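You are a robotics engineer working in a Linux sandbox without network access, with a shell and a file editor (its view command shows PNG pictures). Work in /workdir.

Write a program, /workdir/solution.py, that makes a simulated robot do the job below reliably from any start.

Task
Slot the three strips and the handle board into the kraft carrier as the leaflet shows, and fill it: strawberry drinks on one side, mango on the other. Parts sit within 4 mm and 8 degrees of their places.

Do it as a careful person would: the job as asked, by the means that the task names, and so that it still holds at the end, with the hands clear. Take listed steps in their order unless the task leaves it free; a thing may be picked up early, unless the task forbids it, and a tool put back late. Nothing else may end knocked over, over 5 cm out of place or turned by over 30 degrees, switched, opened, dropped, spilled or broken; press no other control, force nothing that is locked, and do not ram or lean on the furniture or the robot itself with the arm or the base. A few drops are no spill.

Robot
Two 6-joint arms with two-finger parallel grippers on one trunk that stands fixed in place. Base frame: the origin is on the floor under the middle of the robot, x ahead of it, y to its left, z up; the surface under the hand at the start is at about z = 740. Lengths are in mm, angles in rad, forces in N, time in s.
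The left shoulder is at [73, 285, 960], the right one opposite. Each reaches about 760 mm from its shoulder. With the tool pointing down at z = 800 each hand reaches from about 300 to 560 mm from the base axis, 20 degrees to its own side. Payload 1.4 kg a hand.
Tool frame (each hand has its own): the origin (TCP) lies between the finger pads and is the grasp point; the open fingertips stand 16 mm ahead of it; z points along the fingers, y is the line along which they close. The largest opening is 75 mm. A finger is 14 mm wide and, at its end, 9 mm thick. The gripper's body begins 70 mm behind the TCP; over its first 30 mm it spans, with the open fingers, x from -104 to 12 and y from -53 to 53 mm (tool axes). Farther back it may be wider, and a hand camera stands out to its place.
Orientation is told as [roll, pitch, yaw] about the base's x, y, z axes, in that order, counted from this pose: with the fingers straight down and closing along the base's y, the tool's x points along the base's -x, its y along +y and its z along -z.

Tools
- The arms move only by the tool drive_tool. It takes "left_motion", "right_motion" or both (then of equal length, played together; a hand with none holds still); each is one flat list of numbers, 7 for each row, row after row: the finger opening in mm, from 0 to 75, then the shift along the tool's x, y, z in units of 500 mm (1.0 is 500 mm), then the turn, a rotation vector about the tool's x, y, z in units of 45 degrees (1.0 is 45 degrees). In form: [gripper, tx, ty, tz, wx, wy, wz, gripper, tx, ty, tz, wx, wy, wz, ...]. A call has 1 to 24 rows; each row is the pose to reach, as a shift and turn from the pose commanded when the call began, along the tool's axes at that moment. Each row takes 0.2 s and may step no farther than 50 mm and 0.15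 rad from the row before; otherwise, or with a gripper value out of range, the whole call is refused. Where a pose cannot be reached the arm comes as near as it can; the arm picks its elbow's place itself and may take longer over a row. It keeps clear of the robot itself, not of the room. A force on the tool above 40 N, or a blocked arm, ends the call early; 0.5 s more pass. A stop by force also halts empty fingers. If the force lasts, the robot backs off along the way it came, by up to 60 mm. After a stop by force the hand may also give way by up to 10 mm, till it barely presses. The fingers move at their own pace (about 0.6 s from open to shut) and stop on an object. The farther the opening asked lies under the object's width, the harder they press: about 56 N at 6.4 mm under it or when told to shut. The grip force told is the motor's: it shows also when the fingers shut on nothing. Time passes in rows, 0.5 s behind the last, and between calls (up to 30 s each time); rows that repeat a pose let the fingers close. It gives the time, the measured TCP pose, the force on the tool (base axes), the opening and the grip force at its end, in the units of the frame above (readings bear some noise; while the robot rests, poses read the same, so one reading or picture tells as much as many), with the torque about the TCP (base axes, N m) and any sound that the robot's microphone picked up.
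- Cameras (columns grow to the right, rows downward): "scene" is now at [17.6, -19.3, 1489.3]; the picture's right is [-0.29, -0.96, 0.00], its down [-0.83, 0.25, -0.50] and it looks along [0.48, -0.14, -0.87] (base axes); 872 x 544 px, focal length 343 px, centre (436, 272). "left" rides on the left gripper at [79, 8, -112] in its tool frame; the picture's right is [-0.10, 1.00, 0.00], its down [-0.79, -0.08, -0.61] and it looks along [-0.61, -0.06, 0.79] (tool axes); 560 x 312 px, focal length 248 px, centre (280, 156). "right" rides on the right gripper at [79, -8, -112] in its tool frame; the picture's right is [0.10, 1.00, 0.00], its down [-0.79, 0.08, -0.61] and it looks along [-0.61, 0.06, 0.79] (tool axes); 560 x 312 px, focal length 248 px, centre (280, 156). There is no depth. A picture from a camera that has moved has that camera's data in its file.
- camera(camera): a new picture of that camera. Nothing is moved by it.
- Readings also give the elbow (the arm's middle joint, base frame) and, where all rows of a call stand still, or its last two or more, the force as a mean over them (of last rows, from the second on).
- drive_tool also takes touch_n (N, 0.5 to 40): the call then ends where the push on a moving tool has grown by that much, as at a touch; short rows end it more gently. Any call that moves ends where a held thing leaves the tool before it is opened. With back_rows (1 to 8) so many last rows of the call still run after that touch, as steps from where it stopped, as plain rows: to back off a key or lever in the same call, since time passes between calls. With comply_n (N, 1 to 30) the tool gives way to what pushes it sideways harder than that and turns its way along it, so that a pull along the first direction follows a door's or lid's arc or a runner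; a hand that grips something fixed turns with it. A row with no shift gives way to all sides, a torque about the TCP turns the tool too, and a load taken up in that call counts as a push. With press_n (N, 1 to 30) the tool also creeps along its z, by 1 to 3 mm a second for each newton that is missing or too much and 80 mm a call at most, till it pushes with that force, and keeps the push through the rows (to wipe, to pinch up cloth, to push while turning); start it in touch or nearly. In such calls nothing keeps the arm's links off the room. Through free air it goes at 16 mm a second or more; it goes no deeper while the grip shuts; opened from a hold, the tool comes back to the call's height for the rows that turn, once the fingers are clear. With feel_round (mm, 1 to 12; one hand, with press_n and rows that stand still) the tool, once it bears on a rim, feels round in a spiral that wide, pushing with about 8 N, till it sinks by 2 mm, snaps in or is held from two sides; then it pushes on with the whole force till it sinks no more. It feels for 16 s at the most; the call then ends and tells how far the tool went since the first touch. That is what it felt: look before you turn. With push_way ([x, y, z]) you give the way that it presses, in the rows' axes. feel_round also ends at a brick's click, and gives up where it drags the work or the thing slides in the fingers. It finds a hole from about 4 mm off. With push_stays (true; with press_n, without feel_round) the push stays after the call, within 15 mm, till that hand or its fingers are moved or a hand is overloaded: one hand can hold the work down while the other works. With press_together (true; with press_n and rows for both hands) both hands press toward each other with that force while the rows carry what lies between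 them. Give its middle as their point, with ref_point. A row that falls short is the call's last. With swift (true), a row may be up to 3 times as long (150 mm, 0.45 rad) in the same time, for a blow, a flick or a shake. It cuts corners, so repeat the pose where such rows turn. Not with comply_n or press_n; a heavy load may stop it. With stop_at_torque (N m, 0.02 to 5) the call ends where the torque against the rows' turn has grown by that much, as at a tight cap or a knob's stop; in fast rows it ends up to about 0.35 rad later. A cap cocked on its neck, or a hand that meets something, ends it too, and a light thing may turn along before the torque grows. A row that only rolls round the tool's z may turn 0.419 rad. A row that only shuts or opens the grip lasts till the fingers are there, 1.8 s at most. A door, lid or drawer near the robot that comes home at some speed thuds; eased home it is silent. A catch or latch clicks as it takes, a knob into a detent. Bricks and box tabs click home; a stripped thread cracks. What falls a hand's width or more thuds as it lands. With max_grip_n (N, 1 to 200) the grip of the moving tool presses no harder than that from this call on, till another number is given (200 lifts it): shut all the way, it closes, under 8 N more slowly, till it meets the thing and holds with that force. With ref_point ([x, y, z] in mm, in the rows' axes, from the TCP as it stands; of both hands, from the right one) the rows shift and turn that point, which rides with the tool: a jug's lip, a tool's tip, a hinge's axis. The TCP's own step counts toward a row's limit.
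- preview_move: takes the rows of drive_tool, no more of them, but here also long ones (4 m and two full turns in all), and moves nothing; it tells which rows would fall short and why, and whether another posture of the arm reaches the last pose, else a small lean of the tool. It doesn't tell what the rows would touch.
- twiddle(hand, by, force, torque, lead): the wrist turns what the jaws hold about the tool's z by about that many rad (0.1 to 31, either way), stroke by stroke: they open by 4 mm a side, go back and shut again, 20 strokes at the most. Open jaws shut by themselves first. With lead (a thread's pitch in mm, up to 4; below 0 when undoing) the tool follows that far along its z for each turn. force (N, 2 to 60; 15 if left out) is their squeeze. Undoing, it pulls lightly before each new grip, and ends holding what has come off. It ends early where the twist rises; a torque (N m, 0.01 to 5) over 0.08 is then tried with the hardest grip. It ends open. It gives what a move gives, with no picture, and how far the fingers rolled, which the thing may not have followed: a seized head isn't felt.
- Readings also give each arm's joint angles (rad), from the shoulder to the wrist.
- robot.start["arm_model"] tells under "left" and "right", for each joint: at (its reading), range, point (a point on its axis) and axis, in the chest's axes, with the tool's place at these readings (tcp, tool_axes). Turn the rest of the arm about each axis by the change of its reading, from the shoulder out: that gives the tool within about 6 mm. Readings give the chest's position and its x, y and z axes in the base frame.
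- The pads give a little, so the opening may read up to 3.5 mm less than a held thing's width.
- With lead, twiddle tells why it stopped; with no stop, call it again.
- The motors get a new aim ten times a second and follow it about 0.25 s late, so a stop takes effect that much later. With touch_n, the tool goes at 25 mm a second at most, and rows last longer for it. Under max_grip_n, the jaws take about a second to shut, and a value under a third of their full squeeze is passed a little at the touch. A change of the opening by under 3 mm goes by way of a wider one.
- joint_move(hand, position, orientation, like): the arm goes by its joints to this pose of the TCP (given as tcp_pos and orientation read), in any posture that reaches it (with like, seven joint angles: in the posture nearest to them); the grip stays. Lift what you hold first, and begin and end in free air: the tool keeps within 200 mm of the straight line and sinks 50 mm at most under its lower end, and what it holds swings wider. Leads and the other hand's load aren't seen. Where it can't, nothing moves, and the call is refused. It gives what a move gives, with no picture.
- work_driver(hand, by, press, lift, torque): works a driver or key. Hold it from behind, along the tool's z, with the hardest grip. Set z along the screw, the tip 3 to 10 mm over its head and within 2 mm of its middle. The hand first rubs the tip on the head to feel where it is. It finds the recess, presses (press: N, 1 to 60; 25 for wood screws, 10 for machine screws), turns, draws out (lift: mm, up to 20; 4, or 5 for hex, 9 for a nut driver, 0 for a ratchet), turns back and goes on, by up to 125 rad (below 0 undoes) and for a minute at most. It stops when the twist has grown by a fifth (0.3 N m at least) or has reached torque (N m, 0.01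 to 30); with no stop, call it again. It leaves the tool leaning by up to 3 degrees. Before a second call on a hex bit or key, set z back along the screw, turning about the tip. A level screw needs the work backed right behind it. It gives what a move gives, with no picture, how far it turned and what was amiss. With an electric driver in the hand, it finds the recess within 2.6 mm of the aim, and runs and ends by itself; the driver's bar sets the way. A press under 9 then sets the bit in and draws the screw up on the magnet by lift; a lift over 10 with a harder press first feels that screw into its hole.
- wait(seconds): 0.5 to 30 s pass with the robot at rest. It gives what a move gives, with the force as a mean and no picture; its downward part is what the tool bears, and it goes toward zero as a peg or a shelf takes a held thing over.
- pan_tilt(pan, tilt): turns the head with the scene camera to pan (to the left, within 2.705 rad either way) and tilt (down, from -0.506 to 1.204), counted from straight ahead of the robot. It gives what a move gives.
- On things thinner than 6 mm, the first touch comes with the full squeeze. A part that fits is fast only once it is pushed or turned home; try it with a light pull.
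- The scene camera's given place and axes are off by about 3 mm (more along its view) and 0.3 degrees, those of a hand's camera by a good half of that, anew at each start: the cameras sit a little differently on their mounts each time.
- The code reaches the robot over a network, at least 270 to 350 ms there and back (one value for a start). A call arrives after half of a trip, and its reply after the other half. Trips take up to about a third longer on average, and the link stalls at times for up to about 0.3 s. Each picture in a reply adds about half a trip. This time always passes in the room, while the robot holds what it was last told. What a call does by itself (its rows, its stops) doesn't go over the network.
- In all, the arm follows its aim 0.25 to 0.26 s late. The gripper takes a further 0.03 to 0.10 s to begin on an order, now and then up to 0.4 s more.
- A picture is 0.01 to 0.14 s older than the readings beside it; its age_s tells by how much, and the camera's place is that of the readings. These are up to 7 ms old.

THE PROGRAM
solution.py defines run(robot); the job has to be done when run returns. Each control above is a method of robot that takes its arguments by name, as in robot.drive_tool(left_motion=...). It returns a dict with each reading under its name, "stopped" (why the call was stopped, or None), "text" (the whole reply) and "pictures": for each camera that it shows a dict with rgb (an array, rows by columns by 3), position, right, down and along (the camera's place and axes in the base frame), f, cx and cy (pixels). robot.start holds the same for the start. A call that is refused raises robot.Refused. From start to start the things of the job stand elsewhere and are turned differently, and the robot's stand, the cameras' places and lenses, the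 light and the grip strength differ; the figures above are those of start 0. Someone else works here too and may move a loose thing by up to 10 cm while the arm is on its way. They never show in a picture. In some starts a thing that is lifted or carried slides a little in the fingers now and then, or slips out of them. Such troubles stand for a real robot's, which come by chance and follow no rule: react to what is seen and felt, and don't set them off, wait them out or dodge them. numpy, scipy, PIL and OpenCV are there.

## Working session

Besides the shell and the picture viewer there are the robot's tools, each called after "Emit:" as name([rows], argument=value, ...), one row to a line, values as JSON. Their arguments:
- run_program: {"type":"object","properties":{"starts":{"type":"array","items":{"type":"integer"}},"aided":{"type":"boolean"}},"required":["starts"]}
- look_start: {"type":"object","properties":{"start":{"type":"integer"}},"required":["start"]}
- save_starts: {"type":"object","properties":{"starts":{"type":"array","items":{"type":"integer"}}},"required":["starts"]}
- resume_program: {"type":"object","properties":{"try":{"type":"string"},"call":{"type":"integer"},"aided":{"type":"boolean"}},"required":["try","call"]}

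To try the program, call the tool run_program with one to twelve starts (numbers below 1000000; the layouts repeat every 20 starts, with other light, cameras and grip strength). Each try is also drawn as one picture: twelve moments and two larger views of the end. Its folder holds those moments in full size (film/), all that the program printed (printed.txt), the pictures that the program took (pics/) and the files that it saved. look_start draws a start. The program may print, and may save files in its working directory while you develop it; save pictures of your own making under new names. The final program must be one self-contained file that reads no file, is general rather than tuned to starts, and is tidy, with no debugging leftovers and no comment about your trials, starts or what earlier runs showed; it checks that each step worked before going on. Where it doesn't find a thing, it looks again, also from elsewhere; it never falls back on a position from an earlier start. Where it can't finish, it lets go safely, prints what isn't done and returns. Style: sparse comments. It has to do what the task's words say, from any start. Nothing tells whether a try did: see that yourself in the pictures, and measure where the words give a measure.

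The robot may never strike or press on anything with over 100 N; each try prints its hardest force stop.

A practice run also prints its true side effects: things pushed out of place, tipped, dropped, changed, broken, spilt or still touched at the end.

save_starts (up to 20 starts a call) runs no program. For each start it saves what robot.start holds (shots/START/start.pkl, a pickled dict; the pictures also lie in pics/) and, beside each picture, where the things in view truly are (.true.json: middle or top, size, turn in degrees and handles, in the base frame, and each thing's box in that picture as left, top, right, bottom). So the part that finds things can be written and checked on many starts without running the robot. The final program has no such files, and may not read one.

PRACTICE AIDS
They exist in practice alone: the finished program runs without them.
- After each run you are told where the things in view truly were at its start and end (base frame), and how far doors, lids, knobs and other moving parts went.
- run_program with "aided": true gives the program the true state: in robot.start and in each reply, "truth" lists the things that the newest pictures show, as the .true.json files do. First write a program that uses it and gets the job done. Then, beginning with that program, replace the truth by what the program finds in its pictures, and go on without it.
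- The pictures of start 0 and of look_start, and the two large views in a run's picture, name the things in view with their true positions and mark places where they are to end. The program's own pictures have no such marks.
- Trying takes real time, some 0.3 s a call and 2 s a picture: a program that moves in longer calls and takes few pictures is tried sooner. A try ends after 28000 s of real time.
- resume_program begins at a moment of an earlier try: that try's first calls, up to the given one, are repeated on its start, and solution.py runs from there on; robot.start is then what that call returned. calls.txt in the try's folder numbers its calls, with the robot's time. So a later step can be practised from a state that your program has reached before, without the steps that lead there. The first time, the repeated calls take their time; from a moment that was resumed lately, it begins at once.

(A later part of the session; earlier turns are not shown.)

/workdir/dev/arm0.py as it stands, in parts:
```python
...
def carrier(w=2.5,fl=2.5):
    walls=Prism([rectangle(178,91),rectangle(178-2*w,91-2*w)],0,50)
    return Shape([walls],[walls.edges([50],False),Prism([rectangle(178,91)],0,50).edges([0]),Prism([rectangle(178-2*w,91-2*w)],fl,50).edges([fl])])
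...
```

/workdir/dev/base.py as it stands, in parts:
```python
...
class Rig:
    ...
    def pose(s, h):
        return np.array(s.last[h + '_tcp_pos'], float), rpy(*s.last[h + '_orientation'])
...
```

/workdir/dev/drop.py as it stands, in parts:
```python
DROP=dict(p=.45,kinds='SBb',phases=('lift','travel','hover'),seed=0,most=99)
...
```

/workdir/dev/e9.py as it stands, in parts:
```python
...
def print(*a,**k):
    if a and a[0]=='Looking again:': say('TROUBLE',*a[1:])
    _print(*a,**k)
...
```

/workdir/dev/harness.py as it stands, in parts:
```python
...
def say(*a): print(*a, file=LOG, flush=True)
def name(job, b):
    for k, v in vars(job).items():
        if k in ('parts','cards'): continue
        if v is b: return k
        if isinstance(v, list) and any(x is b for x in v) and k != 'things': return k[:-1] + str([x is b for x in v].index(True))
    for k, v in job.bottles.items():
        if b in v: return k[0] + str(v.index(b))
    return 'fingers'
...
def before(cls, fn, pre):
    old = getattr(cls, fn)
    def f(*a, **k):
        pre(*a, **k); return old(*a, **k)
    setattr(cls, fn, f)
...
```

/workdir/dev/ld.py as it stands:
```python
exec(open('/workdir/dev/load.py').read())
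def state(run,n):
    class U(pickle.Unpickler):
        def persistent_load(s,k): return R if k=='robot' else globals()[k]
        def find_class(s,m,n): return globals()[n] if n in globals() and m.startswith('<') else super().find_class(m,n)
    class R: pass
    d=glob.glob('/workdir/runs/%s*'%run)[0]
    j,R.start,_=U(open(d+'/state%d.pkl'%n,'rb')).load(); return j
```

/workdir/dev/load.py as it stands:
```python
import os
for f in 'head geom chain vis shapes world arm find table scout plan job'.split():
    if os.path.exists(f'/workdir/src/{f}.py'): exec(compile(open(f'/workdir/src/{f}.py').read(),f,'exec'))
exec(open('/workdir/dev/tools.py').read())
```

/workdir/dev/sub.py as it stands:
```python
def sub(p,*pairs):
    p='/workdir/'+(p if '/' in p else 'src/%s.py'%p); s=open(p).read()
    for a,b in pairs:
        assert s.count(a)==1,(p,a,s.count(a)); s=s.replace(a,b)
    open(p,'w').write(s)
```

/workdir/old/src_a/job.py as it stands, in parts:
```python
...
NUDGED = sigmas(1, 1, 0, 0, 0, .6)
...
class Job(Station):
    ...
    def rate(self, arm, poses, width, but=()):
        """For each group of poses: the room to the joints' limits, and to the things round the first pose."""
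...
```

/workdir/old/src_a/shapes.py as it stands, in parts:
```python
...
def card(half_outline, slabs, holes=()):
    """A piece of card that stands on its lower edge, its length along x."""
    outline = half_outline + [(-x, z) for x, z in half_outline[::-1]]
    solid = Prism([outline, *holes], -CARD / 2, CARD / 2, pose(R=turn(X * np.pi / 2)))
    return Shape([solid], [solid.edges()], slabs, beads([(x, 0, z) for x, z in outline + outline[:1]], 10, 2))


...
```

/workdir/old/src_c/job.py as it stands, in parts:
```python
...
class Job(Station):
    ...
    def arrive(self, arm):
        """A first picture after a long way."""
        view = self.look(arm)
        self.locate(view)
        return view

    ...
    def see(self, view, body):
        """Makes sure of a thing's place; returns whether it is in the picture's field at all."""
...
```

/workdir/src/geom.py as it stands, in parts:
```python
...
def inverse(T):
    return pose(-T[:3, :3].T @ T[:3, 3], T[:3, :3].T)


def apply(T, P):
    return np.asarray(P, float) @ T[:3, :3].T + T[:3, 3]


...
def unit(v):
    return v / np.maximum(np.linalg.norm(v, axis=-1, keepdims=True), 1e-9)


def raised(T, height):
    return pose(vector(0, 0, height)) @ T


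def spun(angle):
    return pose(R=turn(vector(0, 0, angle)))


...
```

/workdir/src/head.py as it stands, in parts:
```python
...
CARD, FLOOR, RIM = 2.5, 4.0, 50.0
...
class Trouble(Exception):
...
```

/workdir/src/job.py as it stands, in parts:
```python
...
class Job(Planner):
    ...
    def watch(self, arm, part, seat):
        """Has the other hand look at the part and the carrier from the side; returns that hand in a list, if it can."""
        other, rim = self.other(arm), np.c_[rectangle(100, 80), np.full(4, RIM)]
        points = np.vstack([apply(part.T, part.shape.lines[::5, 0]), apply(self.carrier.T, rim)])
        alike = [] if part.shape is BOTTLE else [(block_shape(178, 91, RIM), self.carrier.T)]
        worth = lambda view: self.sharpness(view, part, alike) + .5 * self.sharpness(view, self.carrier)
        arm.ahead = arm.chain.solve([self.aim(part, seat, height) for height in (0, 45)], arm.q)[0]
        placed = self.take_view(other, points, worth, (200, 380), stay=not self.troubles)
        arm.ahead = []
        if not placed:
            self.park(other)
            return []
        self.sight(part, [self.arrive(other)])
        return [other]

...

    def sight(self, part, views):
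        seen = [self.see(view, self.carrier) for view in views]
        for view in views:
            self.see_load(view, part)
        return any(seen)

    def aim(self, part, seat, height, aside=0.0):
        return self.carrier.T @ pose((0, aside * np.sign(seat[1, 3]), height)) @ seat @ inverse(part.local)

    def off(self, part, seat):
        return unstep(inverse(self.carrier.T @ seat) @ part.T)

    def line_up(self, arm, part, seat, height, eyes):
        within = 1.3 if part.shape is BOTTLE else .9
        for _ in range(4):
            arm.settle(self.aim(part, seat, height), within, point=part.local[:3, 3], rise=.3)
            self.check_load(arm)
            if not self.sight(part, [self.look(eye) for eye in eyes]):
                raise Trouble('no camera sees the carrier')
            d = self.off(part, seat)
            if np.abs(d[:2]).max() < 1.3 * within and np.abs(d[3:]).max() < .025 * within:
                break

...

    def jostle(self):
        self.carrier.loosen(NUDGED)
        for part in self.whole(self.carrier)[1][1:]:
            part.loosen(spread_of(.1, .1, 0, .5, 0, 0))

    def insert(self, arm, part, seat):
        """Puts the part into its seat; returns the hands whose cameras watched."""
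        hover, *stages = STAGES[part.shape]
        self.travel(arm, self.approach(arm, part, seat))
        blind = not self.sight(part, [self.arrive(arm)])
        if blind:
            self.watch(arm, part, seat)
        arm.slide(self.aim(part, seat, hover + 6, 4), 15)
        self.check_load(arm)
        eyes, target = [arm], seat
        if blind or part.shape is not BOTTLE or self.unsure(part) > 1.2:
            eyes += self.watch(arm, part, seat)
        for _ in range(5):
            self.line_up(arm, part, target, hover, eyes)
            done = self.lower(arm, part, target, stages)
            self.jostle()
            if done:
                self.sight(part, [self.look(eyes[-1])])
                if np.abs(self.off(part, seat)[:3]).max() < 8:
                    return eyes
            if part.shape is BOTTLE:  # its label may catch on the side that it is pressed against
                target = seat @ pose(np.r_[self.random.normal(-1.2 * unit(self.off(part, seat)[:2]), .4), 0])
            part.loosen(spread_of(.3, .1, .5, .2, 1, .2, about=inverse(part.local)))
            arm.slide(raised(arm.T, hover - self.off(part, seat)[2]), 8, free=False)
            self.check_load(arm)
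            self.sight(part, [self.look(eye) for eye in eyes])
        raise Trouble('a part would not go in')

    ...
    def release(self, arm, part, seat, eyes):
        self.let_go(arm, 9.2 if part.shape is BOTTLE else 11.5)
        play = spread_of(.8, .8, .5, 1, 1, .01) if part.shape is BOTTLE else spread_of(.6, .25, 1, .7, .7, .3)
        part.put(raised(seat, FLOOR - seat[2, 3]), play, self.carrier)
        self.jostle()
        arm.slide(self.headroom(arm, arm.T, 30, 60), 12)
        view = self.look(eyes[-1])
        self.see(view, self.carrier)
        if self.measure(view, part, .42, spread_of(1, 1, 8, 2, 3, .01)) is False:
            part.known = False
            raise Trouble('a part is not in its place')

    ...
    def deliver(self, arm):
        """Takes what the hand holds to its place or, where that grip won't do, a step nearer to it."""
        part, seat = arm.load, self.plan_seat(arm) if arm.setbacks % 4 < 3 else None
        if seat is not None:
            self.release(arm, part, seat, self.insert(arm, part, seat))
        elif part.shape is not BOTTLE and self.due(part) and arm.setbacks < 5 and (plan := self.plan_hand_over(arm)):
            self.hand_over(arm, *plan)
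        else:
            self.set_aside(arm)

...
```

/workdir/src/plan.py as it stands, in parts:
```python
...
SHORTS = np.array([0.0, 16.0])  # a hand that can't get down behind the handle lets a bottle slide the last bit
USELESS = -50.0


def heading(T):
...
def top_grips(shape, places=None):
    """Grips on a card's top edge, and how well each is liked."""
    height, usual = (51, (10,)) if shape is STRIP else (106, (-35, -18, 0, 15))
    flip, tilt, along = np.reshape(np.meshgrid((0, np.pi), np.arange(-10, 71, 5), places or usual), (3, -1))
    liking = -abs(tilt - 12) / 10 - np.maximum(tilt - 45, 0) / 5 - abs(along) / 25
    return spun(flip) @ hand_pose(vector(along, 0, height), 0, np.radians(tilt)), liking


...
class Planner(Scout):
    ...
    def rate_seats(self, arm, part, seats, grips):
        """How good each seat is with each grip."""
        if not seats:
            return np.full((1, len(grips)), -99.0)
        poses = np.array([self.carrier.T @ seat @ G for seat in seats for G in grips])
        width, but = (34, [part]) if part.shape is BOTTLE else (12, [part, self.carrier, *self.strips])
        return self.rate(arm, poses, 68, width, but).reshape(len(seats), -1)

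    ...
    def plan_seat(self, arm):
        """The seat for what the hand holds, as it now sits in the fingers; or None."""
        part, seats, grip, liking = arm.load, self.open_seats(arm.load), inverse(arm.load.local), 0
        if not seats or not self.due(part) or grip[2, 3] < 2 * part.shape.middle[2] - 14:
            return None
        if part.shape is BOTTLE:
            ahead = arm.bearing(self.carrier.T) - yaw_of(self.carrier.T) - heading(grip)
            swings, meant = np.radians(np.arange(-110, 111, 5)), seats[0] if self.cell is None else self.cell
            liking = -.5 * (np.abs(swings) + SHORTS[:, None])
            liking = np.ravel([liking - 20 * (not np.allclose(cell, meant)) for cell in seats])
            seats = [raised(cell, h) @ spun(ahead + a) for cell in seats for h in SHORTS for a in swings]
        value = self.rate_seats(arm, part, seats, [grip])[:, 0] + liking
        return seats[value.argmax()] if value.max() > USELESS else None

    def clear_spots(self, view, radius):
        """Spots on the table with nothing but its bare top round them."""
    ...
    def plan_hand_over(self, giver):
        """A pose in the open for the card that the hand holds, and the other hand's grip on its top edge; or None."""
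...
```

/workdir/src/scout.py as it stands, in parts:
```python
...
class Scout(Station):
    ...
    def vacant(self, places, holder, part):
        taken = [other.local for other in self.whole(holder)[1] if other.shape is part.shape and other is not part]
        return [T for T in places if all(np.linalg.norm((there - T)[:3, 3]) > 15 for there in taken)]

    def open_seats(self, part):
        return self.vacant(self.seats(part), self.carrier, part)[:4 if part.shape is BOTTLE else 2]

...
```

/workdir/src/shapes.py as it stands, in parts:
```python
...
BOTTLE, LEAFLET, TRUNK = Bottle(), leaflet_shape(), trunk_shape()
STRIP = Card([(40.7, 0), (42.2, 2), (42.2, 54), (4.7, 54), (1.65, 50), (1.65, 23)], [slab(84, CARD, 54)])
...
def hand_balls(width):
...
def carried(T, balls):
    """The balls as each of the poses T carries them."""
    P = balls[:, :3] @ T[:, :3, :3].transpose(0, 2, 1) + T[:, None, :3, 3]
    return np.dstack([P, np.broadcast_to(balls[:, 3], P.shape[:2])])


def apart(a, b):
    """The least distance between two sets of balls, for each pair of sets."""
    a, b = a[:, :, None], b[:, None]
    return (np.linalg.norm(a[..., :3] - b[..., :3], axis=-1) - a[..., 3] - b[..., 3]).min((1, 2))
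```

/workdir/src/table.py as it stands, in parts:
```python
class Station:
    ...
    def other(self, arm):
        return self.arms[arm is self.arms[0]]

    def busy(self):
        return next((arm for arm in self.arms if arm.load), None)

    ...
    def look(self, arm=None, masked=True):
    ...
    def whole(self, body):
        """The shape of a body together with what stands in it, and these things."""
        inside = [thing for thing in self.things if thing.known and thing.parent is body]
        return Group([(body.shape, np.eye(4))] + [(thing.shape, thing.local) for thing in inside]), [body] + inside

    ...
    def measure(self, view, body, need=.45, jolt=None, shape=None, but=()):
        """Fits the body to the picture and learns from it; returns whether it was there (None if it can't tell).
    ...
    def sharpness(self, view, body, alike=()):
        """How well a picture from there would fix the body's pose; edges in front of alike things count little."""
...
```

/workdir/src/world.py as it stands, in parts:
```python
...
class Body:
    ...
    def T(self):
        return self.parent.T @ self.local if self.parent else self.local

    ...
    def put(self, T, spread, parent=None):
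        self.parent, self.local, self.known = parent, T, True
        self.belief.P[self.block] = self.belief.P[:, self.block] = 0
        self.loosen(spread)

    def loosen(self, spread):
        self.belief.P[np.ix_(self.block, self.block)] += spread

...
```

View /workdir/runs/048_start64/film.png

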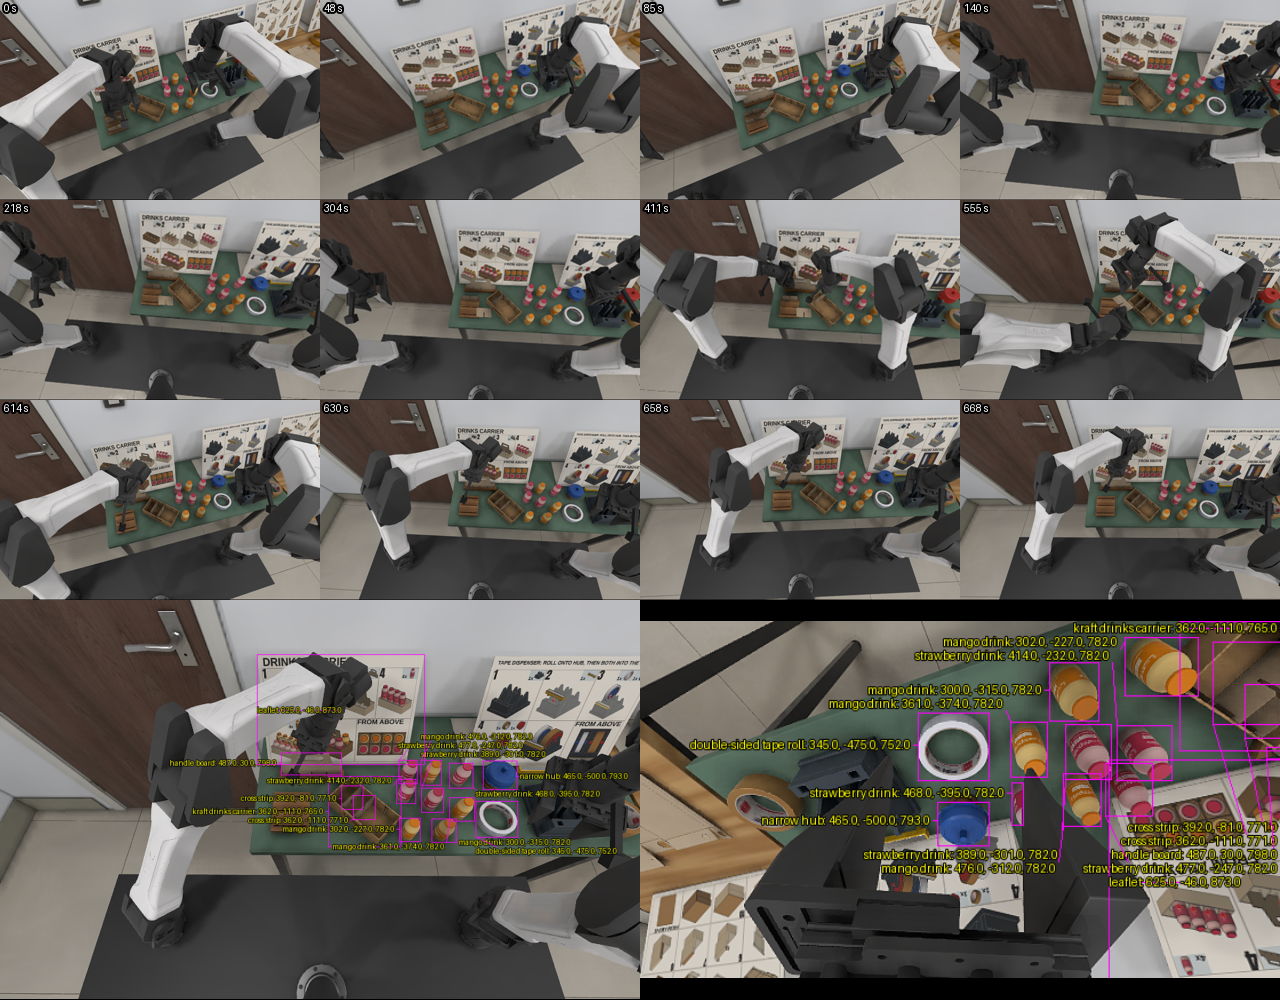

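```bash
cd /workdir && sed -n 455,535p runs/048_start64/trace.txt | cut -c1-170; cat > dev/t6.py <<'E'
exec(open('/workdir/dev/ld.py').read())
np.set_printoptions(suppress=True,precision=1,linewidth=220)
for n in (207,225,232):
    j=state('048_start64',n); arm=j.busy(); part=arm.load
    print(n,arm.hand,'grip',inverse(part.local)[:3],'setbacks',arm.setbacks)
    seats=j.open_seats(part); print([ (j.carrier.T@s)[:3,3] for s in seats])
    print('own',j.rate_seats(arm,part,seats,[inverse(part.local)]).ravel())
    for a in j.arms:
        g,l=top_grips(STRIP,(-24,-12,12,22)); r=j.rate_seats(a,part,seats,g).max(0); print(a.hand,r.max(),(r>-50).sum())
    print(j.plan_hand_over(arm))
E
python dev/t6.py
```

```text
     strip1 none 0.53/36 
     strip2 ok 0.67/50 [-0.81 -0.36 -0.50 | -0.0 -0.3 0.1]
     carrier ok 0.62/195 0.62/195 [-0.75 0.24 -0.45 | -0.0 -0.0 0.1]
     strip2 ok 0.67/50 0.68/51 [-0.04 0.03 -0.06 | -0.1 -0.0 0.0]
CHECKPOINT 195 cpu 118
  rescue 3.1 right [-15.6  13.1  27. ]
==== PICK strip0 right span 54.0 at [-15.6  13.1  27. ] z [-0.   0.4 -0.9] y [-1.  -0.1 -0. ]
 travel left [235. 410. 985.] yaw 23 tilt 6 miss 3.2
 travel right [344.4  23.1 821.9] yaw 95 tilt 22 miss 8.8
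 look 55 right call 199
     locate ok 0.69/326 [0.37 -0.47 0.05 | 0.1 0.1 0.1]
     strip0 ok 0.86/64 0.86/64 [-0.94 0.48 -0.84 | 0.1 -0.0 0.1]
     rack ok 0.65/58 [-0.51 -0.30 -0.69 | -0.1 0.1 0.1]
     board ok 0.77/56 [0.56 0.14 0.17 | -0.0 0.0 -0.1]
     stand ok 0.81/126 [-0.15 0.18 0.04 | 0.0 0.1 0.1]
  slide right [344.7  23.3 783. ] err [ 0.5 -1.8  0. ] 0.1° F [-0.1, 0.7, 0.0] w 70.8
 look 56 right call 201
     strip0 ok 0.85/84 [-0.76 -0.00 -0.08 | 0.0 -0.0 0.2]
     rack ok 0.68/48 [-0.10 -0.09 -0.30 | -0.1 0.0 0.0]
     board ok 0.80/37 [0.36 0.12 -0.00 | -0.0 0.0 -0.1]
     stand ok 0.83/119 [-0.01 0.13 0.17 | 0.0 0.0 0.0]
  slide right [344.8  23.4 767. ] err [ 0.  -1.9  1.1] 0.5° F [0.4, 0.6, 0.6] w 70.8
  slide right [344.8  23.4 767. ] err [0.3 0.8 0.9] 0.3° F [0.3, 1.4, -0.6] w 70.8
  slide right [344.7  24.9 763.3] err [-1.2  0.2  1.8] 0.2° F [-0.5, -0.7, 0.9] w 70.8
  jaws right 0 -> 52.6
  slide right [344.5  26.1 840.3] err [ 0.3  1.7 -0.2] 0.5° F [-0.3, 0.3, -0.8] w 52.6
 look 57 right call 207
     strip0 ok 0.92/102 0.91/101 [-0.78 1.34 0.09 | -0.7 0.2 0.2]
CHECKPOINT 207 cpu 121
==== HANDOVER strip0 right [324.4   0.7 924.6]
 travel right [321.5  25.9 946.4] yaw 47 tilt 11 miss 0.5
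 travel left [211.4  74.4 995.5] yaw -137 tilt -2 miss 2.2
 look 58 left call 211
     strip0 ok 0.69/36 0.68/36 0.69/36 [0.72 0.23 0.12 | -0.2 -0.0 -0.1]
 look 59 right call 212
     strip0 ok 0.89/101 [-0.09 -0.11 -0.01 | -0.0 -0.0 -0.1]
  slide left [241.3  47.6 974.8] err [-0.8  0.5 -0.4] 0.2° F [-1.3, 0.5, 0.3] w 21.8
 look 60 left call 214
     strip0 ok 0.75/41 0.75/39 0.71/42 [1.03 -0.35 -0.79 | -0.0 -0.1 -0.3]
 look 61 right call 215
     strip0 ok 0.89/101 [-0.02 -0.03 -0.00 | -0.0 -0.0 -0.0]
  slide left [263.2  27.8 959. ] err [-0.1  0.8 -3.2] 0.6° F [-0.7, 1.5, 0.1] w 21.8
  slide left [263.2  27.8 959. ] err [ 0.5 -1.   1.5] 0.7° F [0.9, -0.3, -2.2] w 21.8
 look 62 left call 218
     strip0 ok 0.76/44 0.77/44 0.76/44 [0.28 0.65 -0.91 | 0.1 -0.0 -0.1]
 look 63 right call 219
     strip0 ok 0.90/96 [-0.01 -0.01 0.01 | -0.0 -0.0 0.0]
  slide left [278.2  14.5 948.6] err [-0.2  0.1 -0.3] 0.1° F [-1.5, 0.8, 0.1] w 21.8
  jaws left 0 -> 0.9
  slide right [323.6  25.2 947.4] err [-0.5 -0.4  0.7] 0.1° F [0.6, 0.1, -0.2] w 52.6
  jaws right 71.0 -> 70.6
  slide right [ 335.5   -7.4 1009.7] err [-0.3  0.1  0.6] 0.4° F [-2.0, -0.9, -1.5] w 70.6
 look 64 left call 225
     strip0 ok 0.74/61 0.75/61 [1.07 0.01 0.80 | 0.0 0.6 0.0]
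CHECKPOINT 225 cpu 126
==== ASIDE strip0 left
 look 65 scene call 226
TROUBLE there is no spot to put a part down on
CHECKPOINT 226 cpu 128
  jaws left 0.0 -> 0.9
  jaws right 71.0 -> 70.6
 travel right [ 235. -410.  985.] yaw -23 tilt 6 miss 2.6
==== STANDBY strip0 left
 travel left [492.   69.3 897.3] yaw -108 tilt -2 miss 2.1
 look 66 scene call 231
     carrier ok 0.77/141 [-0.64 -0.16 0.07 | 0.0 0.0 -0.1]
     s0 ok 0.79/69 [0.00 -0.05 0.03 | -0.0 -0.0 -0.0]
     s1 ok 0.85/69 [0.03 -0.00 -0.03 | -0.0 -0.0 0.0]
     s2 ok 0.80/60 [0.07 -0.06 0.02 | -0.0 -0.0 -0.0]
     s3 ok 0.84/47 [-0.03 0.02 -0.01 | -0.0 0.0 -0.0]
     m0 ok 0.83/70 [-0.02 0.07 0.01 | -0.0 -0.0 -0.0]
     m1 ok 0.82/68 [-0.05 0.01 0.05 | -0.0 -0.0 -0.0]
     m2 ok 0.85/61 [-0.03 0.00 0.01 | -0.0 -0.0 -0.0]
     m3 ok 0.80/68 [0.02 -0.03 0.02 | -0.0 0.0 0.0]
CHECKPOINT 231 cpu 131
==== ASIDE strip0 left
 look 67 scene call 232
TROUBLE there is no spot to put a part down on
CHECKPOINT 232 cpu 132
  jaws left 0.0 -> 0.9
  slide left [492.4  67.6 967.5] err [-0.1  0.   1.2] 0.3° F [0.4, 0.0, -0.4] w 0.9
207 right grip [[  1.   -0.   -0.2 -17. ]
 [ -0.2  -0.   -1.    9.6]
 [ -0.    1.   -0.   27.1]] setbacks 0
[array([ 342.2, -136.4,  743.9]), array([ 342.2, -136.4,  743.9])]
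own [-99. -99.]
left 9.0 80
right 9.0 120
(array([[ -0.8,   0.3,  -0.6, 363.1],
       [ -0.5,  -0.8,   0.2,  49.5],
       [ -0.4,   0.5,   0.8, 984.4],
       [  0. ,   0. ,   0. ,   1. ]]), array([[-1.,  0.,  0., 22.],
       [ 0.,  1.,  0.,  0.],
       [ 0.,  0., -1., 51.],
       [ 0.,  0.,  0.,  1.]]))
225 left grip [[-1.   0.   0.  20.7]
 [ 0.   1.  -0.  -0. ]
 [-0.  -0.  -1.  49.8]] setbacks 0
[array([ 342. , -136.3,  743.9]), array([ 342. , -136.3,  743.9])]
own [-99. -99.]
left 9.0 80
right 9.0 120
None
232 left grip [[-1.   0.   0.  20.7]
 [ 0.   1.  -0.  -0. ]
 [-0.  -0.  -1.  49.8]] setbacks 2
[array([ 342.3, -135.7,  743.9]), array([ 342.3, -135.7,  743.9])]
own [-97.8 -99.2]
left 10.39314149618767 82
right 10.570362139793549 120
None
```

```bash
cd /workdir && cat > dev/t6.py <<'E'
exec(open('/workdir/dev/ld.py').read())
np.set_printoptions(suppress=True,precision=1,linewidth=220)
for n in (207,225):
    j=state('048_start64',n); giver=j.busy(); card=giver.load; taker=j.other(giver); held=inverse(card.local)
    places=(-24,-12,12,22)
    grips,liking=top_grips(STRIP,places)
    flip, tilt, along = np.reshape(np.meshgrid((0, np.pi), np.arange(-10, 71, 5), places), (3, -1))
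    between = apart(carried(grips, hand_balls(22)), carried(held[None], hand_balls(giver.span)))
    r=j.rate_seats(taker,card,j.open_seats(card),grips).max(0)
    print(n)
    for f in (0,np.pi):
        for a in places:
            k=(flip==f)&(along==a); print('flip %.0f along %d'%(f,a),' '.join('%d%s'%(b,'*' if x>-50 else '') for b,x in zip(between[k],r[k])))
E
python dev/t6.py; cat src/geom.py | sed -n 1,63p; grep -n "def hand_balls" -B2 -A22 src/shapes.py
```

```text
207
flip 0 along -24 7 7 7 6 6* 5* 5* 4* 3* 2* 2* 0* 1* 1* 1* 2 2
flip 0 along -12 5 6 6 7 7* 7* 6* 6* 6* 6* 6* 6* 5* 3* 1* 1 0
flip 0 along 12 13 13 12 11 10 9 7* 5* 4* 2* 1* 2* 2* 2* 1* 2 -2
flip 0 along 22 23 23 22 20 19 17 15* 13* 11* 8* 6* 3* 2* 2* 2* 2 0
flip 3 along -24 4 2 1 2 1* 3* 4* 7* 9* 10* 12* 14* 15* 16* 17* 17 16
flip 3 along -12 4 6 6 4 3* 3* 2* 1* 2* 2* 2* 2* 4* 5* 5* 5 6
flip 3 along 12 2 2 1 0 1 1 3* 4* 5* 5* 6* 6* 7* 6* 6* 6 6
flip 3 along 22 4 4 4 3 1 1 1* 0* 1* 1* 1* 1* 1* 2* 3* 3 4
225
flip 0 along -24 -60* -51* -48* -45* -49* -46* -52* -57* -52* -59* -69* -61* -49* -38* -26* -29 -30
flip 0 along -12 -70* -63* -53* -47* -43* -47* -46* -52* -59* -54* -58* -65* -58* -47* -36* -24 -26
flip 0 along 12 -66* -78* -77* -65* -54* -42* -41* -47* -48* -53* -64* -57* -51* -53* -47* -37 -27
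flip 0 along 22 -57* -69* -80* -75* -64* -52* -41* -42* -49* -50* -55* -63* -54* -47* -46* -39 -30
flip 3 along -24 -58* -60* -50* -54* -50* -41* -45* -57* -68* -79* -75* -64* -53* -41* -42* -45 -41
flip 3 along -12 -50* -60* -62* -51* -50* -46* -39* -45* -57* -68* -79* -75* -64* -52* -41* -45 -46
flip 3 along 12 -61* -64* -55* -56* -58* -50* -47* -47* -41* -44* -56* -65* -71* -67* -57* -46 -44
flip 3 along 22 -54* -65* -65* -54* -56* -56* -48* -48* -48* -42* -46* -56* -63* -65* -60* -50 -48


def turn(v):
    return Rotation.from_rotvec(np.asarray(v, float)).as_matrix()


def turn_vector(R):
    return Rotation.from_matrix(R).as_rotvec()


def pose(p=(0, 0, 0), R=np.eye(3)):
    T = np.zeros((np.shape(p)[:-1] or np.shape(R)[:-2]) + (4, 4))
    T[..., :3, :3], T[..., :3, 3], T[..., 3, 3] = R, p, 1
    return T


def vector(x, y, z):
    return np.stack(np.broadcast_arrays(x, y, z), -1)


def inverse(T):
    return pose(-T[:3, :3].T @ T[:3, 3], T[:3, :3].T)


def apply(T, P):
    return np.asarray(P, float) @ T[:3, :3].T + T[:3, 3]


def flat(x, y, yaw, z=TABLE):
    return pose((x, y, z), turn(Z * yaw))


def step(d):
    return pose(d[:3], turn(d[3:]))


def unstep(T):
    return np.r_[T[:3, 3], turn_vector(T[:3, :3])]


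def yaw_of(T):
    return float(np.arctan2(T[1, 0], T[0, 0]))


def wrap(a, period=2 * np.pi):
    return (a + period / 2) % period - period / 2


def unit(v):
    return v / np.maximum(np.linalg.norm(v, axis=-1, keepdims=True), 1e-9)


def raised(T, height):
    return pose(vector(0, 0, height)) @ T


def spun(angle):
    return pose(R=turn(vector(0, 0, angle)))


def hand_pose(p, yaw, tilt=0.0, roll=0.0):
    """Fingers down and closing across the heading yaw; tilt points them forward along it."""
    return pose(p, Rotation.from_euler('ZYX', vector(yaw, -tilt, roll)).as_matrix() @ DOWN)
169-
170-
171:def hand_balls(width):
172-    stout = FINGER_CUTS.copy()
173-    stout[1:4, 2:, 0] -= 8
174-    stout[0, 1::2, 1] += 2
175-    finger = np.vstack([beads(stout[:, k], 6)[:, :3] for k in range(4)])
176-    fingers = both_fingers(finger, width)
177-    body = [(x, y, -82, 20) for x in np.linspace(-88, -4, 4) for y in np.linspace(-40, 40, 4)]
178-    return np.vstack([np.c_[fingers, np.zeros(len(fingers))], body, WRIST])
179-
180-
181-def hand_bulk(width):
182-    body = [(x, y, -78, 36) for x in (-76, -16) for y in (-30, 30)]
183-    fingers = both_fingers(np.array([(-5, 2, 0), (-18, 8, -32), (-50, 8, -45)]), width)
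184-    return np.vstack([body, np.c_[fingers, [16, 25, 25] * 2], WRIST])
185-
186-
187-def guard_balls():
188-    """What the robot itself keeps clear of its trunk and shoulders."""
189-    fingers = both_fingers(FINGER_CUTS[[0, 2, 4, 5]].reshape(-1, 3), 75)
190-    return np.vstack([np.c_[fingers, np.full(len(fingers), 15)], (85, -7, -121, 26), (85, 7, -121, 26), WRIST[0]])
191-
192-
193-def carried(T, balls):
```

```bash
cd /workdir && cat src/head.py; sed -n 100,168p src/shapes.py; cat src/arm.py
```

```text
"""Builds the drinks carrier (three strips, the handle board) and fills it with strawberry and mango drinks.

Things are found by fitting their edges to the pictures. A Kalman filter ties these fits to the arms' joint
readings, so that every part can be lined up by eye before it is lowered. Lengths are in mm, angles in rad.
"""
import heapq
from collections import namedtuple
from functools import cached_property

import cv2
import numpy as np
from scipy.optimize import linear_sum_assignment
from scipy.spatial.transform import Rotation

TABLE, CLUTTER = 740.0, 845.0
CARD, FLOOR, RIM = 2.5, 4.0, 50.0
SLOTS_X = (-43.0, 0.0, 43.0)
CELLS_X, CELLS_Y = (-65.2, -21.5, 21.5, 65.2), 22.0
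RACK_Y = (-45.0, 0.0, 45.0)
NEAR, FAR = (150, -560), (720, 400)
FLAVOURS = ('strawberry', 'mango')
STATES = 160
DOWN = np.diag([-1.0, 1.0, -1.0])
X, Y, Z = np.eye(3)


class Trouble(Exception):
    pass
        super().__init__([solid], [solid.edges()], slabs, beads([(x, 0, z) for x, z in outline + outline[:1]], 10, 2))
        x, z = np.meshgrid(np.linspace(-.92, .92, 8) * self.box[1][0], np.linspace(.07, 1.93, 6) * self.box[1][2])
        points = vector(x.ravel(), 0, z.ravel())
        self.face = points[solid.hides(Y * 1e4, points - 5 * Y)]


def carrier_shape():
    outer, inner = rectangle(178, 91), rectangle(172.2, 85.3)
    walls = Prism([outer, inner], 0, RIM)
    ribs = [rectangle(3, 5.5, x + a, y) for x in SLOTS_X for a in (-3.25, 3.25) for y in (-40.25, 40.25)]
    edges = [walls.edges([RIM], False), Prism([outer], 0, RIM).edges([0]), Prism([inner], FLOOR, RIM).edges([FLOOR])]
    slabs = [slab(178, 91, FLOOR), *(slab(184, 6, RIM, (0, y, 0)) for y in (-45.6, 45.6)),
             *(slab(6, 97, RIM, (x, 0, 0)) for x in (-89.1, 89.1))]
    return Shape([walls, Prism(ribs, FLOOR, 44)], edges, slabs)


def block_shape(a, b, c, grooves=()):
    solid, sides = Prism([rectangle(a, b)], 0, c), [-b / 2, *(y + d for y in grooves for d in (-3, 3)), b / 2]
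    bars = [slab(a, high - low, c, (0, (low + high) / 2, 0)) for low, high in zip(sides[::2], sides[1::2])]
    return Shape([solid], [solid.edges()], [slab(a, b, 2), *bars])


def trunk_shape():
    plate = Prism([rectangle(238, 850, 37)], 700, 858)
    bases = [slab(84, 130, 915, (60, y, 0), 42) for y in (-300, 300)]
    return Shape([plate], [plate.edges()], [slab(110, 110, 1600, rounded=55), slab(238, 860, 852, (37, 0, 0)), *bases])


def leaflet_shape():
    solid = Prism([rectangle(420, 305, 0, 152.5)], -1, 0, pose(R=turn(X * np.pi / 3)))
    steps = [slab(420, 200 - .56 * z, 15, (0, 100 + .28 * z, z)) for z in range(0, 270, 15)]
    return Shape([solid], [solid.edges([0], False)], steps + [slab(1500, 40, 500, (0, 225, 0))])


def slot(x, depth):
    return [(x - 4.7, 0), (x - 1.65, 4), (x - 1.65, depth), (x + 1.65, depth), (x + 1.65, 4), (x + 4.7, 0)]


CARRIER, RACK, STAND = carrier_shape(), block_shape(104, 121, 16, RACK_Y), block_shape(187, 33, 17, [0])
BOTTLE, LEAFLET, TRUNK = Bottle(), leaflet_shape(), trunk_shape()
STRIP = Card([(40.7, 0), (42.2, 2), (42.2, 54), (4.7, 54), (1.65, 50), (1.65, 23)], [slab(84, CARD, 54)])
HOLE = [(24.7 + 10 * np.cos(a), 84 + 10 * np.sin(a)) for a in np.linspace(-np.pi / 2, np.pi / 2, 5)]
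BOARD = Card(slot(0, 24)[3:] + slot(43, 24) + [(83.5, 0), (85, 2), (85, 54), (60, 54), (48, 108)],
             [slab(170, CARD, 54), slab(120, CARD, 72), slab(112, CARD, 90), slab(104, CARD, 108)],
             [HOLE + [(-x, z) for x, z in HOLE[::-1]]])

# A finger in the tool frame, y counted outward from its pad: what its camera sees of it, and its sections along z.
FINGER_BACK = np.array([(7.2, 1.7, 14.3), (7.17, 4.69, -1.79), (7.43, 6.64, -13.93), (7.8, 9.87, -22.79),
                        (7.8, 13.66, -31.8), (7.91, 20.72, -48.95)])
FINGER_PAD = np.array([(7.2, 1.7, 14.3), (5.32, 0, 14.69), (-4.65, -.13, 14.34), (-17.36, -.36, -1.69),
                       (-28.84, .4, -14.86), (-42.29, 1.32, -29.87)])
FINGER_CUTS = np.array([[(x, y, z) for x in (near, far) for y in (inner, outer)] for z, near, far, inner, outer in
                        [(15, 6, -5, 0, 2), (-1, 7, -22, 0, 4.7), (-14, 7.5, -35, 0, 6.7), (-29, 8, -50, 1, 13),
                         (-44, 8, -91, 2, 19), (-62, 8, -91, 3, 23)]], float)
WRIST = np.array([(-44, 0, -125, 42), (25, 0, -115, 25), (55, 0, -125, 25), (91, 0, -128, 30)])


def both_fingers(points, width):
    points = points + Y * width / 2
    return np.concatenate([points, points * (1, -1, 1)])


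def finger_shape(width):
    return Shape([], [both_fingers(np.stack([line[:-1], line[1:]], 1), width) for line in (FINGER_BACK, FINGER_PAD)])


def hand_hulls(width):
    fingers = both_fingers(np.concatenate([FINGER_CUTS[:-1], FINGER_CUTS[1:]], 1), width)
    return [*fingers, np.array([(x, y, z) for x in (-104, 12) for y in (-57, 57) for z in (-65, -100)], float)]


class Arm:
    """One arm: where its hand truly is, and moves that make up for the friction in its joints."""
    OFFSET, PLAY = np.array([22, 18, 18, 32, 30, 50]) * 1e-3, np.array([2, 3, 3, 3, 3, 4]) * 1e-3
    GUARD = guard_balls()

    def __init__(self, robot, belief, hand):
        self.robot, self.belief, self.hand = robot, belief, hand
        self.side = 1 if hand == 'left' else -1
        self.chain, self.grip, self.ahead = Chain(robot.start, hand), 75.0, []
        self.load, self.span, self.setbacks = None, 0.0, 0
        self.rest = hand_pose((235, 410 * self.side, 985), .4 * self.side, .1)
        self.offset = belief.reserve(self.OFFSET)
        self.play, self.lash = belief.reserve(self.PLAY), belief.reserve([.003])[0]
        self.friction = np.ones(6)
        self.read, self.flank, self.cached = np.array(robot.start[hand + '_joint angles'])[self.chain.used], 0.0, None
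        self.note(robot.start)
        self.aim = self.read.copy()
        self.mount = inverse(self.chain.forward(self.read)) @ camera_pose(robot.start['pictures'][hand])
        self.camera, self.fingers = Body(belief), Body(belief)
        self.fingers.put(np.eye(4), 0, self)
        self.camera.put(self.mount, spread_of(1.5, 1.5, 1.8, .17, .17, .17), self)

    @property
    def q(self):
        x = self.belief.x
        return self.read + x[self.offset] + x[self.play] - np.eye(6)[0] * x[self.lash] * self.flank

    def bearing(self, T):
        return np.arctan2(*(T[:3, 3] - self.chain.points[0])[1::-1])

    def as_read(self, q):
        return np.asarray(q) - self.belief.x[self.offset]

    def frames(self):
        q = self.q
        if self.cached is None or (self.cached[0] != q).any():
            self.cached = q, [part[0] for part in self.chain.frames(q)]
        return self.cached[1]

    @property
    def T(self):
        return self.frames()[0]

    def jacobian(self):
        T, points, axes = self.frames()
        joints = np.vstack([(np.cross(axes, T[:3, 3] - points) @ T[:3, :3]).T, (axes @ T[:3, :3]).T])
        J = np.zeros((6, STATES))
        J[:, self.offset] = J[:, self.play] = joints
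        J[:, self.lash] = -joints[:, 0] * self.flank
        return J

    def bulk(self, q):
        """Balls (x, y, z, radius) round the links and the hand, for each posture."""
        T, points, _ = self.chain.frames(q)
        links = [points[:, i] + (points[:, i + 1] - points[:, i]) * t
                 for i, n in enumerate((1, 4, 4, 1, 1)) for t in np.arange(n) / n]
        hand = carried(T, hand_bulk(self.width))
        return np.concatenate([np.dstack([np.stack(links, 1), np.full((len(T), len(links)), 48)]), hand], 1)

    def unsettle(self, amount):
        """Forgets part of what is known of the joints' play."""
        keep, belief = np.exp(-.5 * amount ** 2), self.belief
        belief.x[self.play] *= keep
        belief.P[self.play] *= keep
        belief.P[:, self.play] *= keep
        belief.P[self.play, self.play] += (1 - keep ** 2) * self.PLAY ** 2

    def doubt(self, share):
        self.belief.P[self.offset, self.offset] += (share * self.OFFSET) ** 2

    def note_pose(self, T):
        read = self.chain.solve(T, self.read)[0][0]
        moved, self.read = read - self.read, read
        self.flank = np.clip(self.flank + moved[0] / .0035, -1, 1)
        self.unsettle(np.linalg.norm(moved) / .5 + min(.2, 40 * np.abs(moved).max()))

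    def note(self, reply):
        R = Rotation.from_euler('xyz', reply[self.hand + '_orientation']).as_matrix()
        self.note_pose(pose(reply[self.hand + '_tcp_pos'], R @ DOWN))
        self.width, self.lift = reply[self.hand + '_gripper_width'], reply[self.hand + '_wrist_force'][2]

    def leeway(self, q):
        """How much nearer to the robot's own body the hand may come, for each posture."""
        T, points, _ = self.chain.frames(self.as_read(q))
        balls = carried(T, self.GUARD)
        trunk = gap(TRUNK, np.eye(4), balls[..., :3].reshape(-1, 3)).reshape(len(T), -1)
        shoulder = np.linalg.norm(balls[..., :3] - points[:, 1:2], axis=2) - 42
        return (np.minimum(trunk, shoulder) - balls[..., 3]).min(1)

    def solve(self, goals):
        """True joint angles for the poses, and the room that is left to the joints' limits and the robot's body."""
        q, room = self.chain.solve(goals, offset=self.belief.x[self.offset])
        room[room > 0] = np.minimum(room[room > 0], (self.leeway(q)[room > 0] - 2) / 70)
        return q, room

    def send(self, aims, **options):
        """Commands rows of joint angles; returns whether they ran through."""
        for first in range(0, len(aims), 24):
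            part, back = aims[first:first + 24], inverse(self.chain.forward(self.aim))
            rows = [[self.grip, *unstep(back @ T) / np.repeat([500, np.pi / 4], 3)] for T in self.chain.frames(part)[0]]
            reply = self.robot.drive_tool(**{self.hand + '_motion': np.ravel(rows).tolist()}, **options)
            self.note(reply)
            self.aim = part[-1].copy()
            if reply['stopped'] or 'out of reach' in reply['text']:
                self.aim = self.read.copy()
                return False
        return True

    def paced(self, aims):
        """The same rows, with more put in wherever a step is too long for one row."""
        aims = np.vstack([self.aim, aims])
        T, out = self.chain.frames(aims)[0], []
        for a, b, A, B in zip(aims, aims[1:], T, T[1:]):
            d = unstep(inverse(A) @ B)
            n = int(max(np.linalg.norm(d[:3]) / 45, np.linalg.norm(d[3:]) / .14)) + 1
            out.append(np.linspace(a, b, n + 1)[1:])
        return np.vstack(out)

    def band(self, q):
        """How far each joint stays behind its aim; the shoulder's friction grows with the arm's reach."""
        T, points, _ = self.chain.frames(q)
        reach = np.linalg.norm((T[0, :3, 3] - 130 * T[0, :3, 2] - points[0, 1])[:2])
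        return self.friction * np.array([4, .039 * max(reach, 170), 7.3, 5, 7.5, 7.5]) * 1e-3

    def follow(self, path, free=True, **options):
        """Runs along true joint angles; each joint's aim leads it by its dead band."""
        start, lash, x = self.read, abs(self.belief.x[self.lash]), self.belief.x
        last, way, aims, band = self.q, np.zeros(6), [], self.band(path[-1])
        rest = start + np.clip(self.aim - start, -band, band)
        for q in path:
            moving = np.abs(q - last) > .0009
            last, way = np.where(moving, q, last), np.where(moving, np.sign(q - last), way)
            aim = last - x[self.offset] - x[self.play] + way * (band + np.eye(6)[0] * lash)
            aims.append(np.where(way == 0, rest, aim))
        if not self.send(self.paced(aims), **options):
            return False
        if free:
            lead = self.aim - self.read
            ran = (np.abs(self.read - start) > .003) & (way != 0)
            miss = np.where(ran, lead - way * band, lead - np.clip(lead, -1.3 * band, 1.3 * band))
            small = np.clip(miss, -.005, .005)
            self.aim -= miss - .7 * small
            self.friction = np.clip(self.friction + .06 * way * small * ran / band, .7, 1.5)
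        return True

    def slide(self, goal, pace=25.0, **options):
        """Moves the hand along a straight line, pace mm to the row."""
        T = self.T
        d = unstep(inverse(T) @ goal)
        rows = int(max(np.linalg.norm(d[:3]) / pace, np.linalg.norm(d[3:]) / .08)) + 1
        t = np.linspace(0, 1, rows + 1 + (rows > 1))[1:]
        poses = np.array([T @ step(d * s) for s in .5 * t + .25 * (1 - np.cos(np.pi * t))])
        return self.follow(self.chain.solve(poses, self.q)[0], **options)

    def miss(self, goal, point=(0, 0, 0), rise=1.0):
        """How far the point of the hand, and things 40 mm round it, are from the goal; height counts rise times."""
        shift = (apply(goal, point) - apply(self.T, point)) * (1, 1, rise)
        return np.hypot(np.linalg.norm(shift), 40 * np.linalg.norm(turn_vector(goal[:3, :3].T @ self.T[:3, :3])))

    def settle(self, goal, within, point=(0, 0, 0), rise=1.0):
        """Brings the hand to the goal as nearly as it goes; returns whether nothing held it up."""
        for _ in range(4):
            if self.miss(goal, point, rise) < within:
                break
            if not self.slide(goal) or self.lift > 4.5 and self.T[2, 3] > goal[2, 3] + 2.5:
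                return False
        return True

    def jaws(self, opening, **options):
        self.grip = float(opening)
        self.send(self.aim[None], **options)

    def holding(self):
        return max(self.span - 6, .45) < self.width < self.span + max(2.5, min(40 - self.span, self.span / 2))
```

```bash
cd /workdir && cp -r src old/src_k && python - <<'E'
exec(open('dev/sub.py').read())
sub('plan',('''USELESS = -50.0
''','''USELESS = -50.0
Seat = namedtuple('Seat', 'holder T')
'''),
('''        return seats[value.argmax()] if value.max() > USELESS else None

''','''        return Seat(self.carrier, seats[value.argmax()]) if value.max() > USELESS else None

    def plan_slot(self, arm):
        """A slot of the rack or the stand that the card in the hand can go back into; or None."""
        card, (holder, slots) = arm.load, self.slots[arm.load.shape]
        slots = [T @ spun(a) for T in self.vacant(slots, holder, card) for a in (0, np.pi)]
        value = self.rate(arm, holder.T @ np.array(slots) @ inverse(card.local), 68, 14, [card])
        return Seat(holder, slots[value.argmax()]) if holder.known and value.max() > USELESS else None

'''))
sub('job',('''at the part and the carrier from the side; returns that hand in a list, if it can."""''','''at the part and its seat from the side; returns that hand in a list, if it can."""'''),
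('apply(self.carrier.T, rim)])','apply(seat.holder.T, rim)])'),
('.5 * self.sharpness(view, self.carrier)','.5 * self.sharpness(view, seat.holder)'),
('self.sight(part, [self.arrive(other)])','self.sight(part, seat, [self.arrive(other)])'),
('''    def sight(self, part, views):
        seen = [self.see(view, self.carrier) for view in views]
''','''    def sight(self, part, seat, views):
        seen = [self.see(view, seat.holder) for view in views]
'''),
('return self.carrier.T @ pose((0, aside * np.sign(seat[1, 3]), height)) @ seat @ inverse(part.local)','return seat.holder.T @ pose((0, aside * np.sign(seat.T[1, 3]), height)) @ seat.T @ inverse(part.local)'),
('inverse(self.carrier.T @ seat) @ part.T','inverse(seat.holder.T @ seat.T) @ part.T'),
('''if not self.sight(part, [self.look(eye) for eye in eyes]):
                raise Trouble('no camera sees the carrier')''','''if not self.sight(part, seat, [self.look(eye) for eye in eyes]):
                raise Trouble('no camera sees where the part is to go')'''),
('''    def jostle(self):
        self.carrier.loosen(NUDGED)
        for part in self.whole(self.carrier)[1][1:]:
''','''    def jostle(self, holder):
        holder.loosen(NUDGED)
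        for part in self.whole(holder)[1][1:]:
'''),
('blind = not self.sight(part, [self.arrive(arm)])','blind = not self.sight(part, seat, [self.arrive(arm)])'),
('''            self.jostle()
            if done:
                self.sight(part, [self.look(eyes[-1])])
''','''            self.jostle(seat.holder)
            if done:
                self.sight(part, seat, [self.look(eyes[-1])])
'''),
('''                target = seat @ pose(np.r_[self.random.normal(-1.2 * unit(self.off(part, seat)[:2]), .4), 0])
''','''                shift = self.random.normal(-1.2 * unit(self.off(part, seat)[:2]), .4)
                target = Seat(seat.holder, seat.T @ pose((*shift, 0)))
'''),
('''            self.sight(part, [self.look(eye) for eye in eyes])
        raise''','''            self.sight(part, seat, [self.look(eye) for eye in eyes])
        raise'''),
('''        part.put(raised(seat, FLOOR - seat[2, 3]), play, self.carrier)
        self.jostle()
''','''        part.put(raised(seat.T, FLOOR - seat.T[2, 3]), play, seat.holder)
        self.jostle(seat.holder)
'''),
('''        self.see(view, self.carrier)
        if self.measure(view, part, .42''','''        self.see(view, seat.holder)
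        if self.measure(view, part, .42'''),
('''        if seat is not None:
            self.release''','''        if not seat and part.shape is not BOTTLE and arm.setbacks < 7:
            seat = self.plan_slot(arm)
        if seat:
            self.release'''),
)
E
grep -n "carrier" src/job.py; cat > dev/cfg.py <<'E'
DROP.update(p=0); MOST=8; STOP=4
RESUME='/workdir/runs/048_start64/state225.pkl'; GO=True
before(Station,'stand_by',lambda j,a,b: say('==== STANDBY',name(j,a.load),a.hand))
E
dev/mk; cat > dev/t6.py <<'E'
exec(open('/workdir/dev/ld.py').read())
np.set_printoptions(suppress=True,precision=1,linewidth=220)
for n in (207,225):
    j=state('048_start64',n); s=j.plan_slot(j.busy()); print(s and s.T)
E
python dev/t6.py; head -3 runs/048_start64/calls.txt; sed -n 223,228p runs/048_start64/calls.txt | cut -c1-120
```

```text
57:        alike = [] if part.shape is BOTTLE else [(block_shape(178, 91, RIM), self.carrier.T)]
69:        """The doubt in where the part's foot is over the carrier."""
70:        J = part.against(self.carrier)[:2]
111:        """The pose over the seat to come to first: high, and clear of what stands in the carrier."""
314:        print('Not in place: ' + ', '.join(undone) if undone else 'The carrier is built and filled.')
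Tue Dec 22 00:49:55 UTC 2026
None
[[  1.   0.   0.   0.]
 [  0.   1.   0. -45.]
 [  0.   0.   1.   4.]
 [  0.   0.   0.   1.]]
1 1.0 s drive_tool
2 2.2 s drive_tool
3 7.9 s drive_tool
223 550.7 s drive_tool
224 552.8 s drive_tool
225 553.1 s camera
226 555.2 s camera
227 556.5 s drive_tool
228 557.7 s drive_tool
```

Emit:
resume_program(try="048_start64", call=225, aided=true)

```text
start 64: the program ran to its end; ended at 1105 s after 276 calls; force stops 0; side effects: drinks tray on the floor; drinks strip2 on the floor; picture: runs/049_start64/film.png
truly, at the start (base frame, mm): kraft drinks carrier middle [369.0, -96.0, 765.0], turned -136.0 degrees; cross strip middle [320.0, 85.0, 771.0], turned -90.0 degrees; cross strip middle [365.0, 85.0, 771.0], turned -90.0 degrees; cross strip middle [410.0, 85.0, 771.0], turned -90.0 degrees; handle board middle [487.0, 30.0, 798.0], turned -90.0 degrees; strawberry drink middle [468.0, -395.0, 782.0], turned -66.0 degrees; strawberry drink middle [414.0, -232.0, 782.0], turned -66.0 degrees; strawberry drink middle [389.0, -301.0, 782.0], turned -155.0 degrees; strawberry drink middle [477.0, -247.0, 782.0], turned 177.0 degrees; mango drink middle [300.0, -315.0, 782.0], turned 97.0 degrees; mango drink middle [302.0, -227.0, 782.0], turned -84.0 degrees; mango drink middle [361.0, -374.0, 782.0], turned 16.0 degrees; mango drink middle [476.0, -312.0, 782.0], turned 0.0 degrees; double-sided tape roll middle [345.0, -475.0, 752.0], turned -90.0 degrees; narrow hub middle [465.0, -500.0, 793.0], turned -90.0 degrees; leaflet middle [625.0, -46.0, 873.0], turned -89.0 degrees
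truly, at the end (base frame, mm): kraft drinks carrier middle [555.0, 440.0, 25.0], turned 34.0 degrees; cross strip middle [293.0, 87.0, 751.0], turned -90.0 degrees; cross strip middle [362.0, -111.0, 767.0], turned -44.0 degrees; handle board middle [481.0, 27.0, 798.0], turned -90.0 degrees; strawberry drink middle [468.0, -395.0, 782.0], turned -66.0 degrees; strawberry drink middle [414.0, -232.0, 782.0], turned -66.0 degrees; strawberry drink middle [389.0, -301.0, 782.0], turned -155.0 degrees; strawberry drink middle [477.0, -247.0, 782.0], turned 177.0 degrees; mango drink middle [300.0, -315.0, 782.0], turned 97.0 degrees; mango drink middle [302.0, -227.0, 782.0], turned -84.0 degrees; mango drink middle [361.0, -374.0, 782.0], turned 16.0 degrees; mango drink middle [476.0, -312.0, 782.0], turned 0.0 degrees; leaflet middle [625.0, -46.0, 873.0], turned -89.0 degrees; narrow hub middle [465.0, -500.0, 793.0], turned -90.0 degrees; double-sided tape roll middle [345.0, -475.0, 752.0], turned -90.0 degrees
truly, parts that move: light switch rocker turns from -7 (shut) to 7 (open) degrees: 7 at the start, 7 to 7 on the way, 7 at the end; door lever turns from 0 (shut) to 40 (open) degrees: -0 at the start, -0 to -0 on the way, -0 at the end
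Looking again: a thing is not where it was
Looking again: a thing is not where it was
Looking again: the carrier, the rack or the stand is not to be seen
Looking again: the carrier, the rack or the stand is not to be seen
Looking again: the carrier, the rack or the stand is not to be seen
Looking again: the carrier, the rack or the stand is not to be seen
Looking again: the carrier, the rack or the stand is not to be seen
Looking again: the carrier, the rack or the stand is not to be seen
seated 2 cpu 100
```

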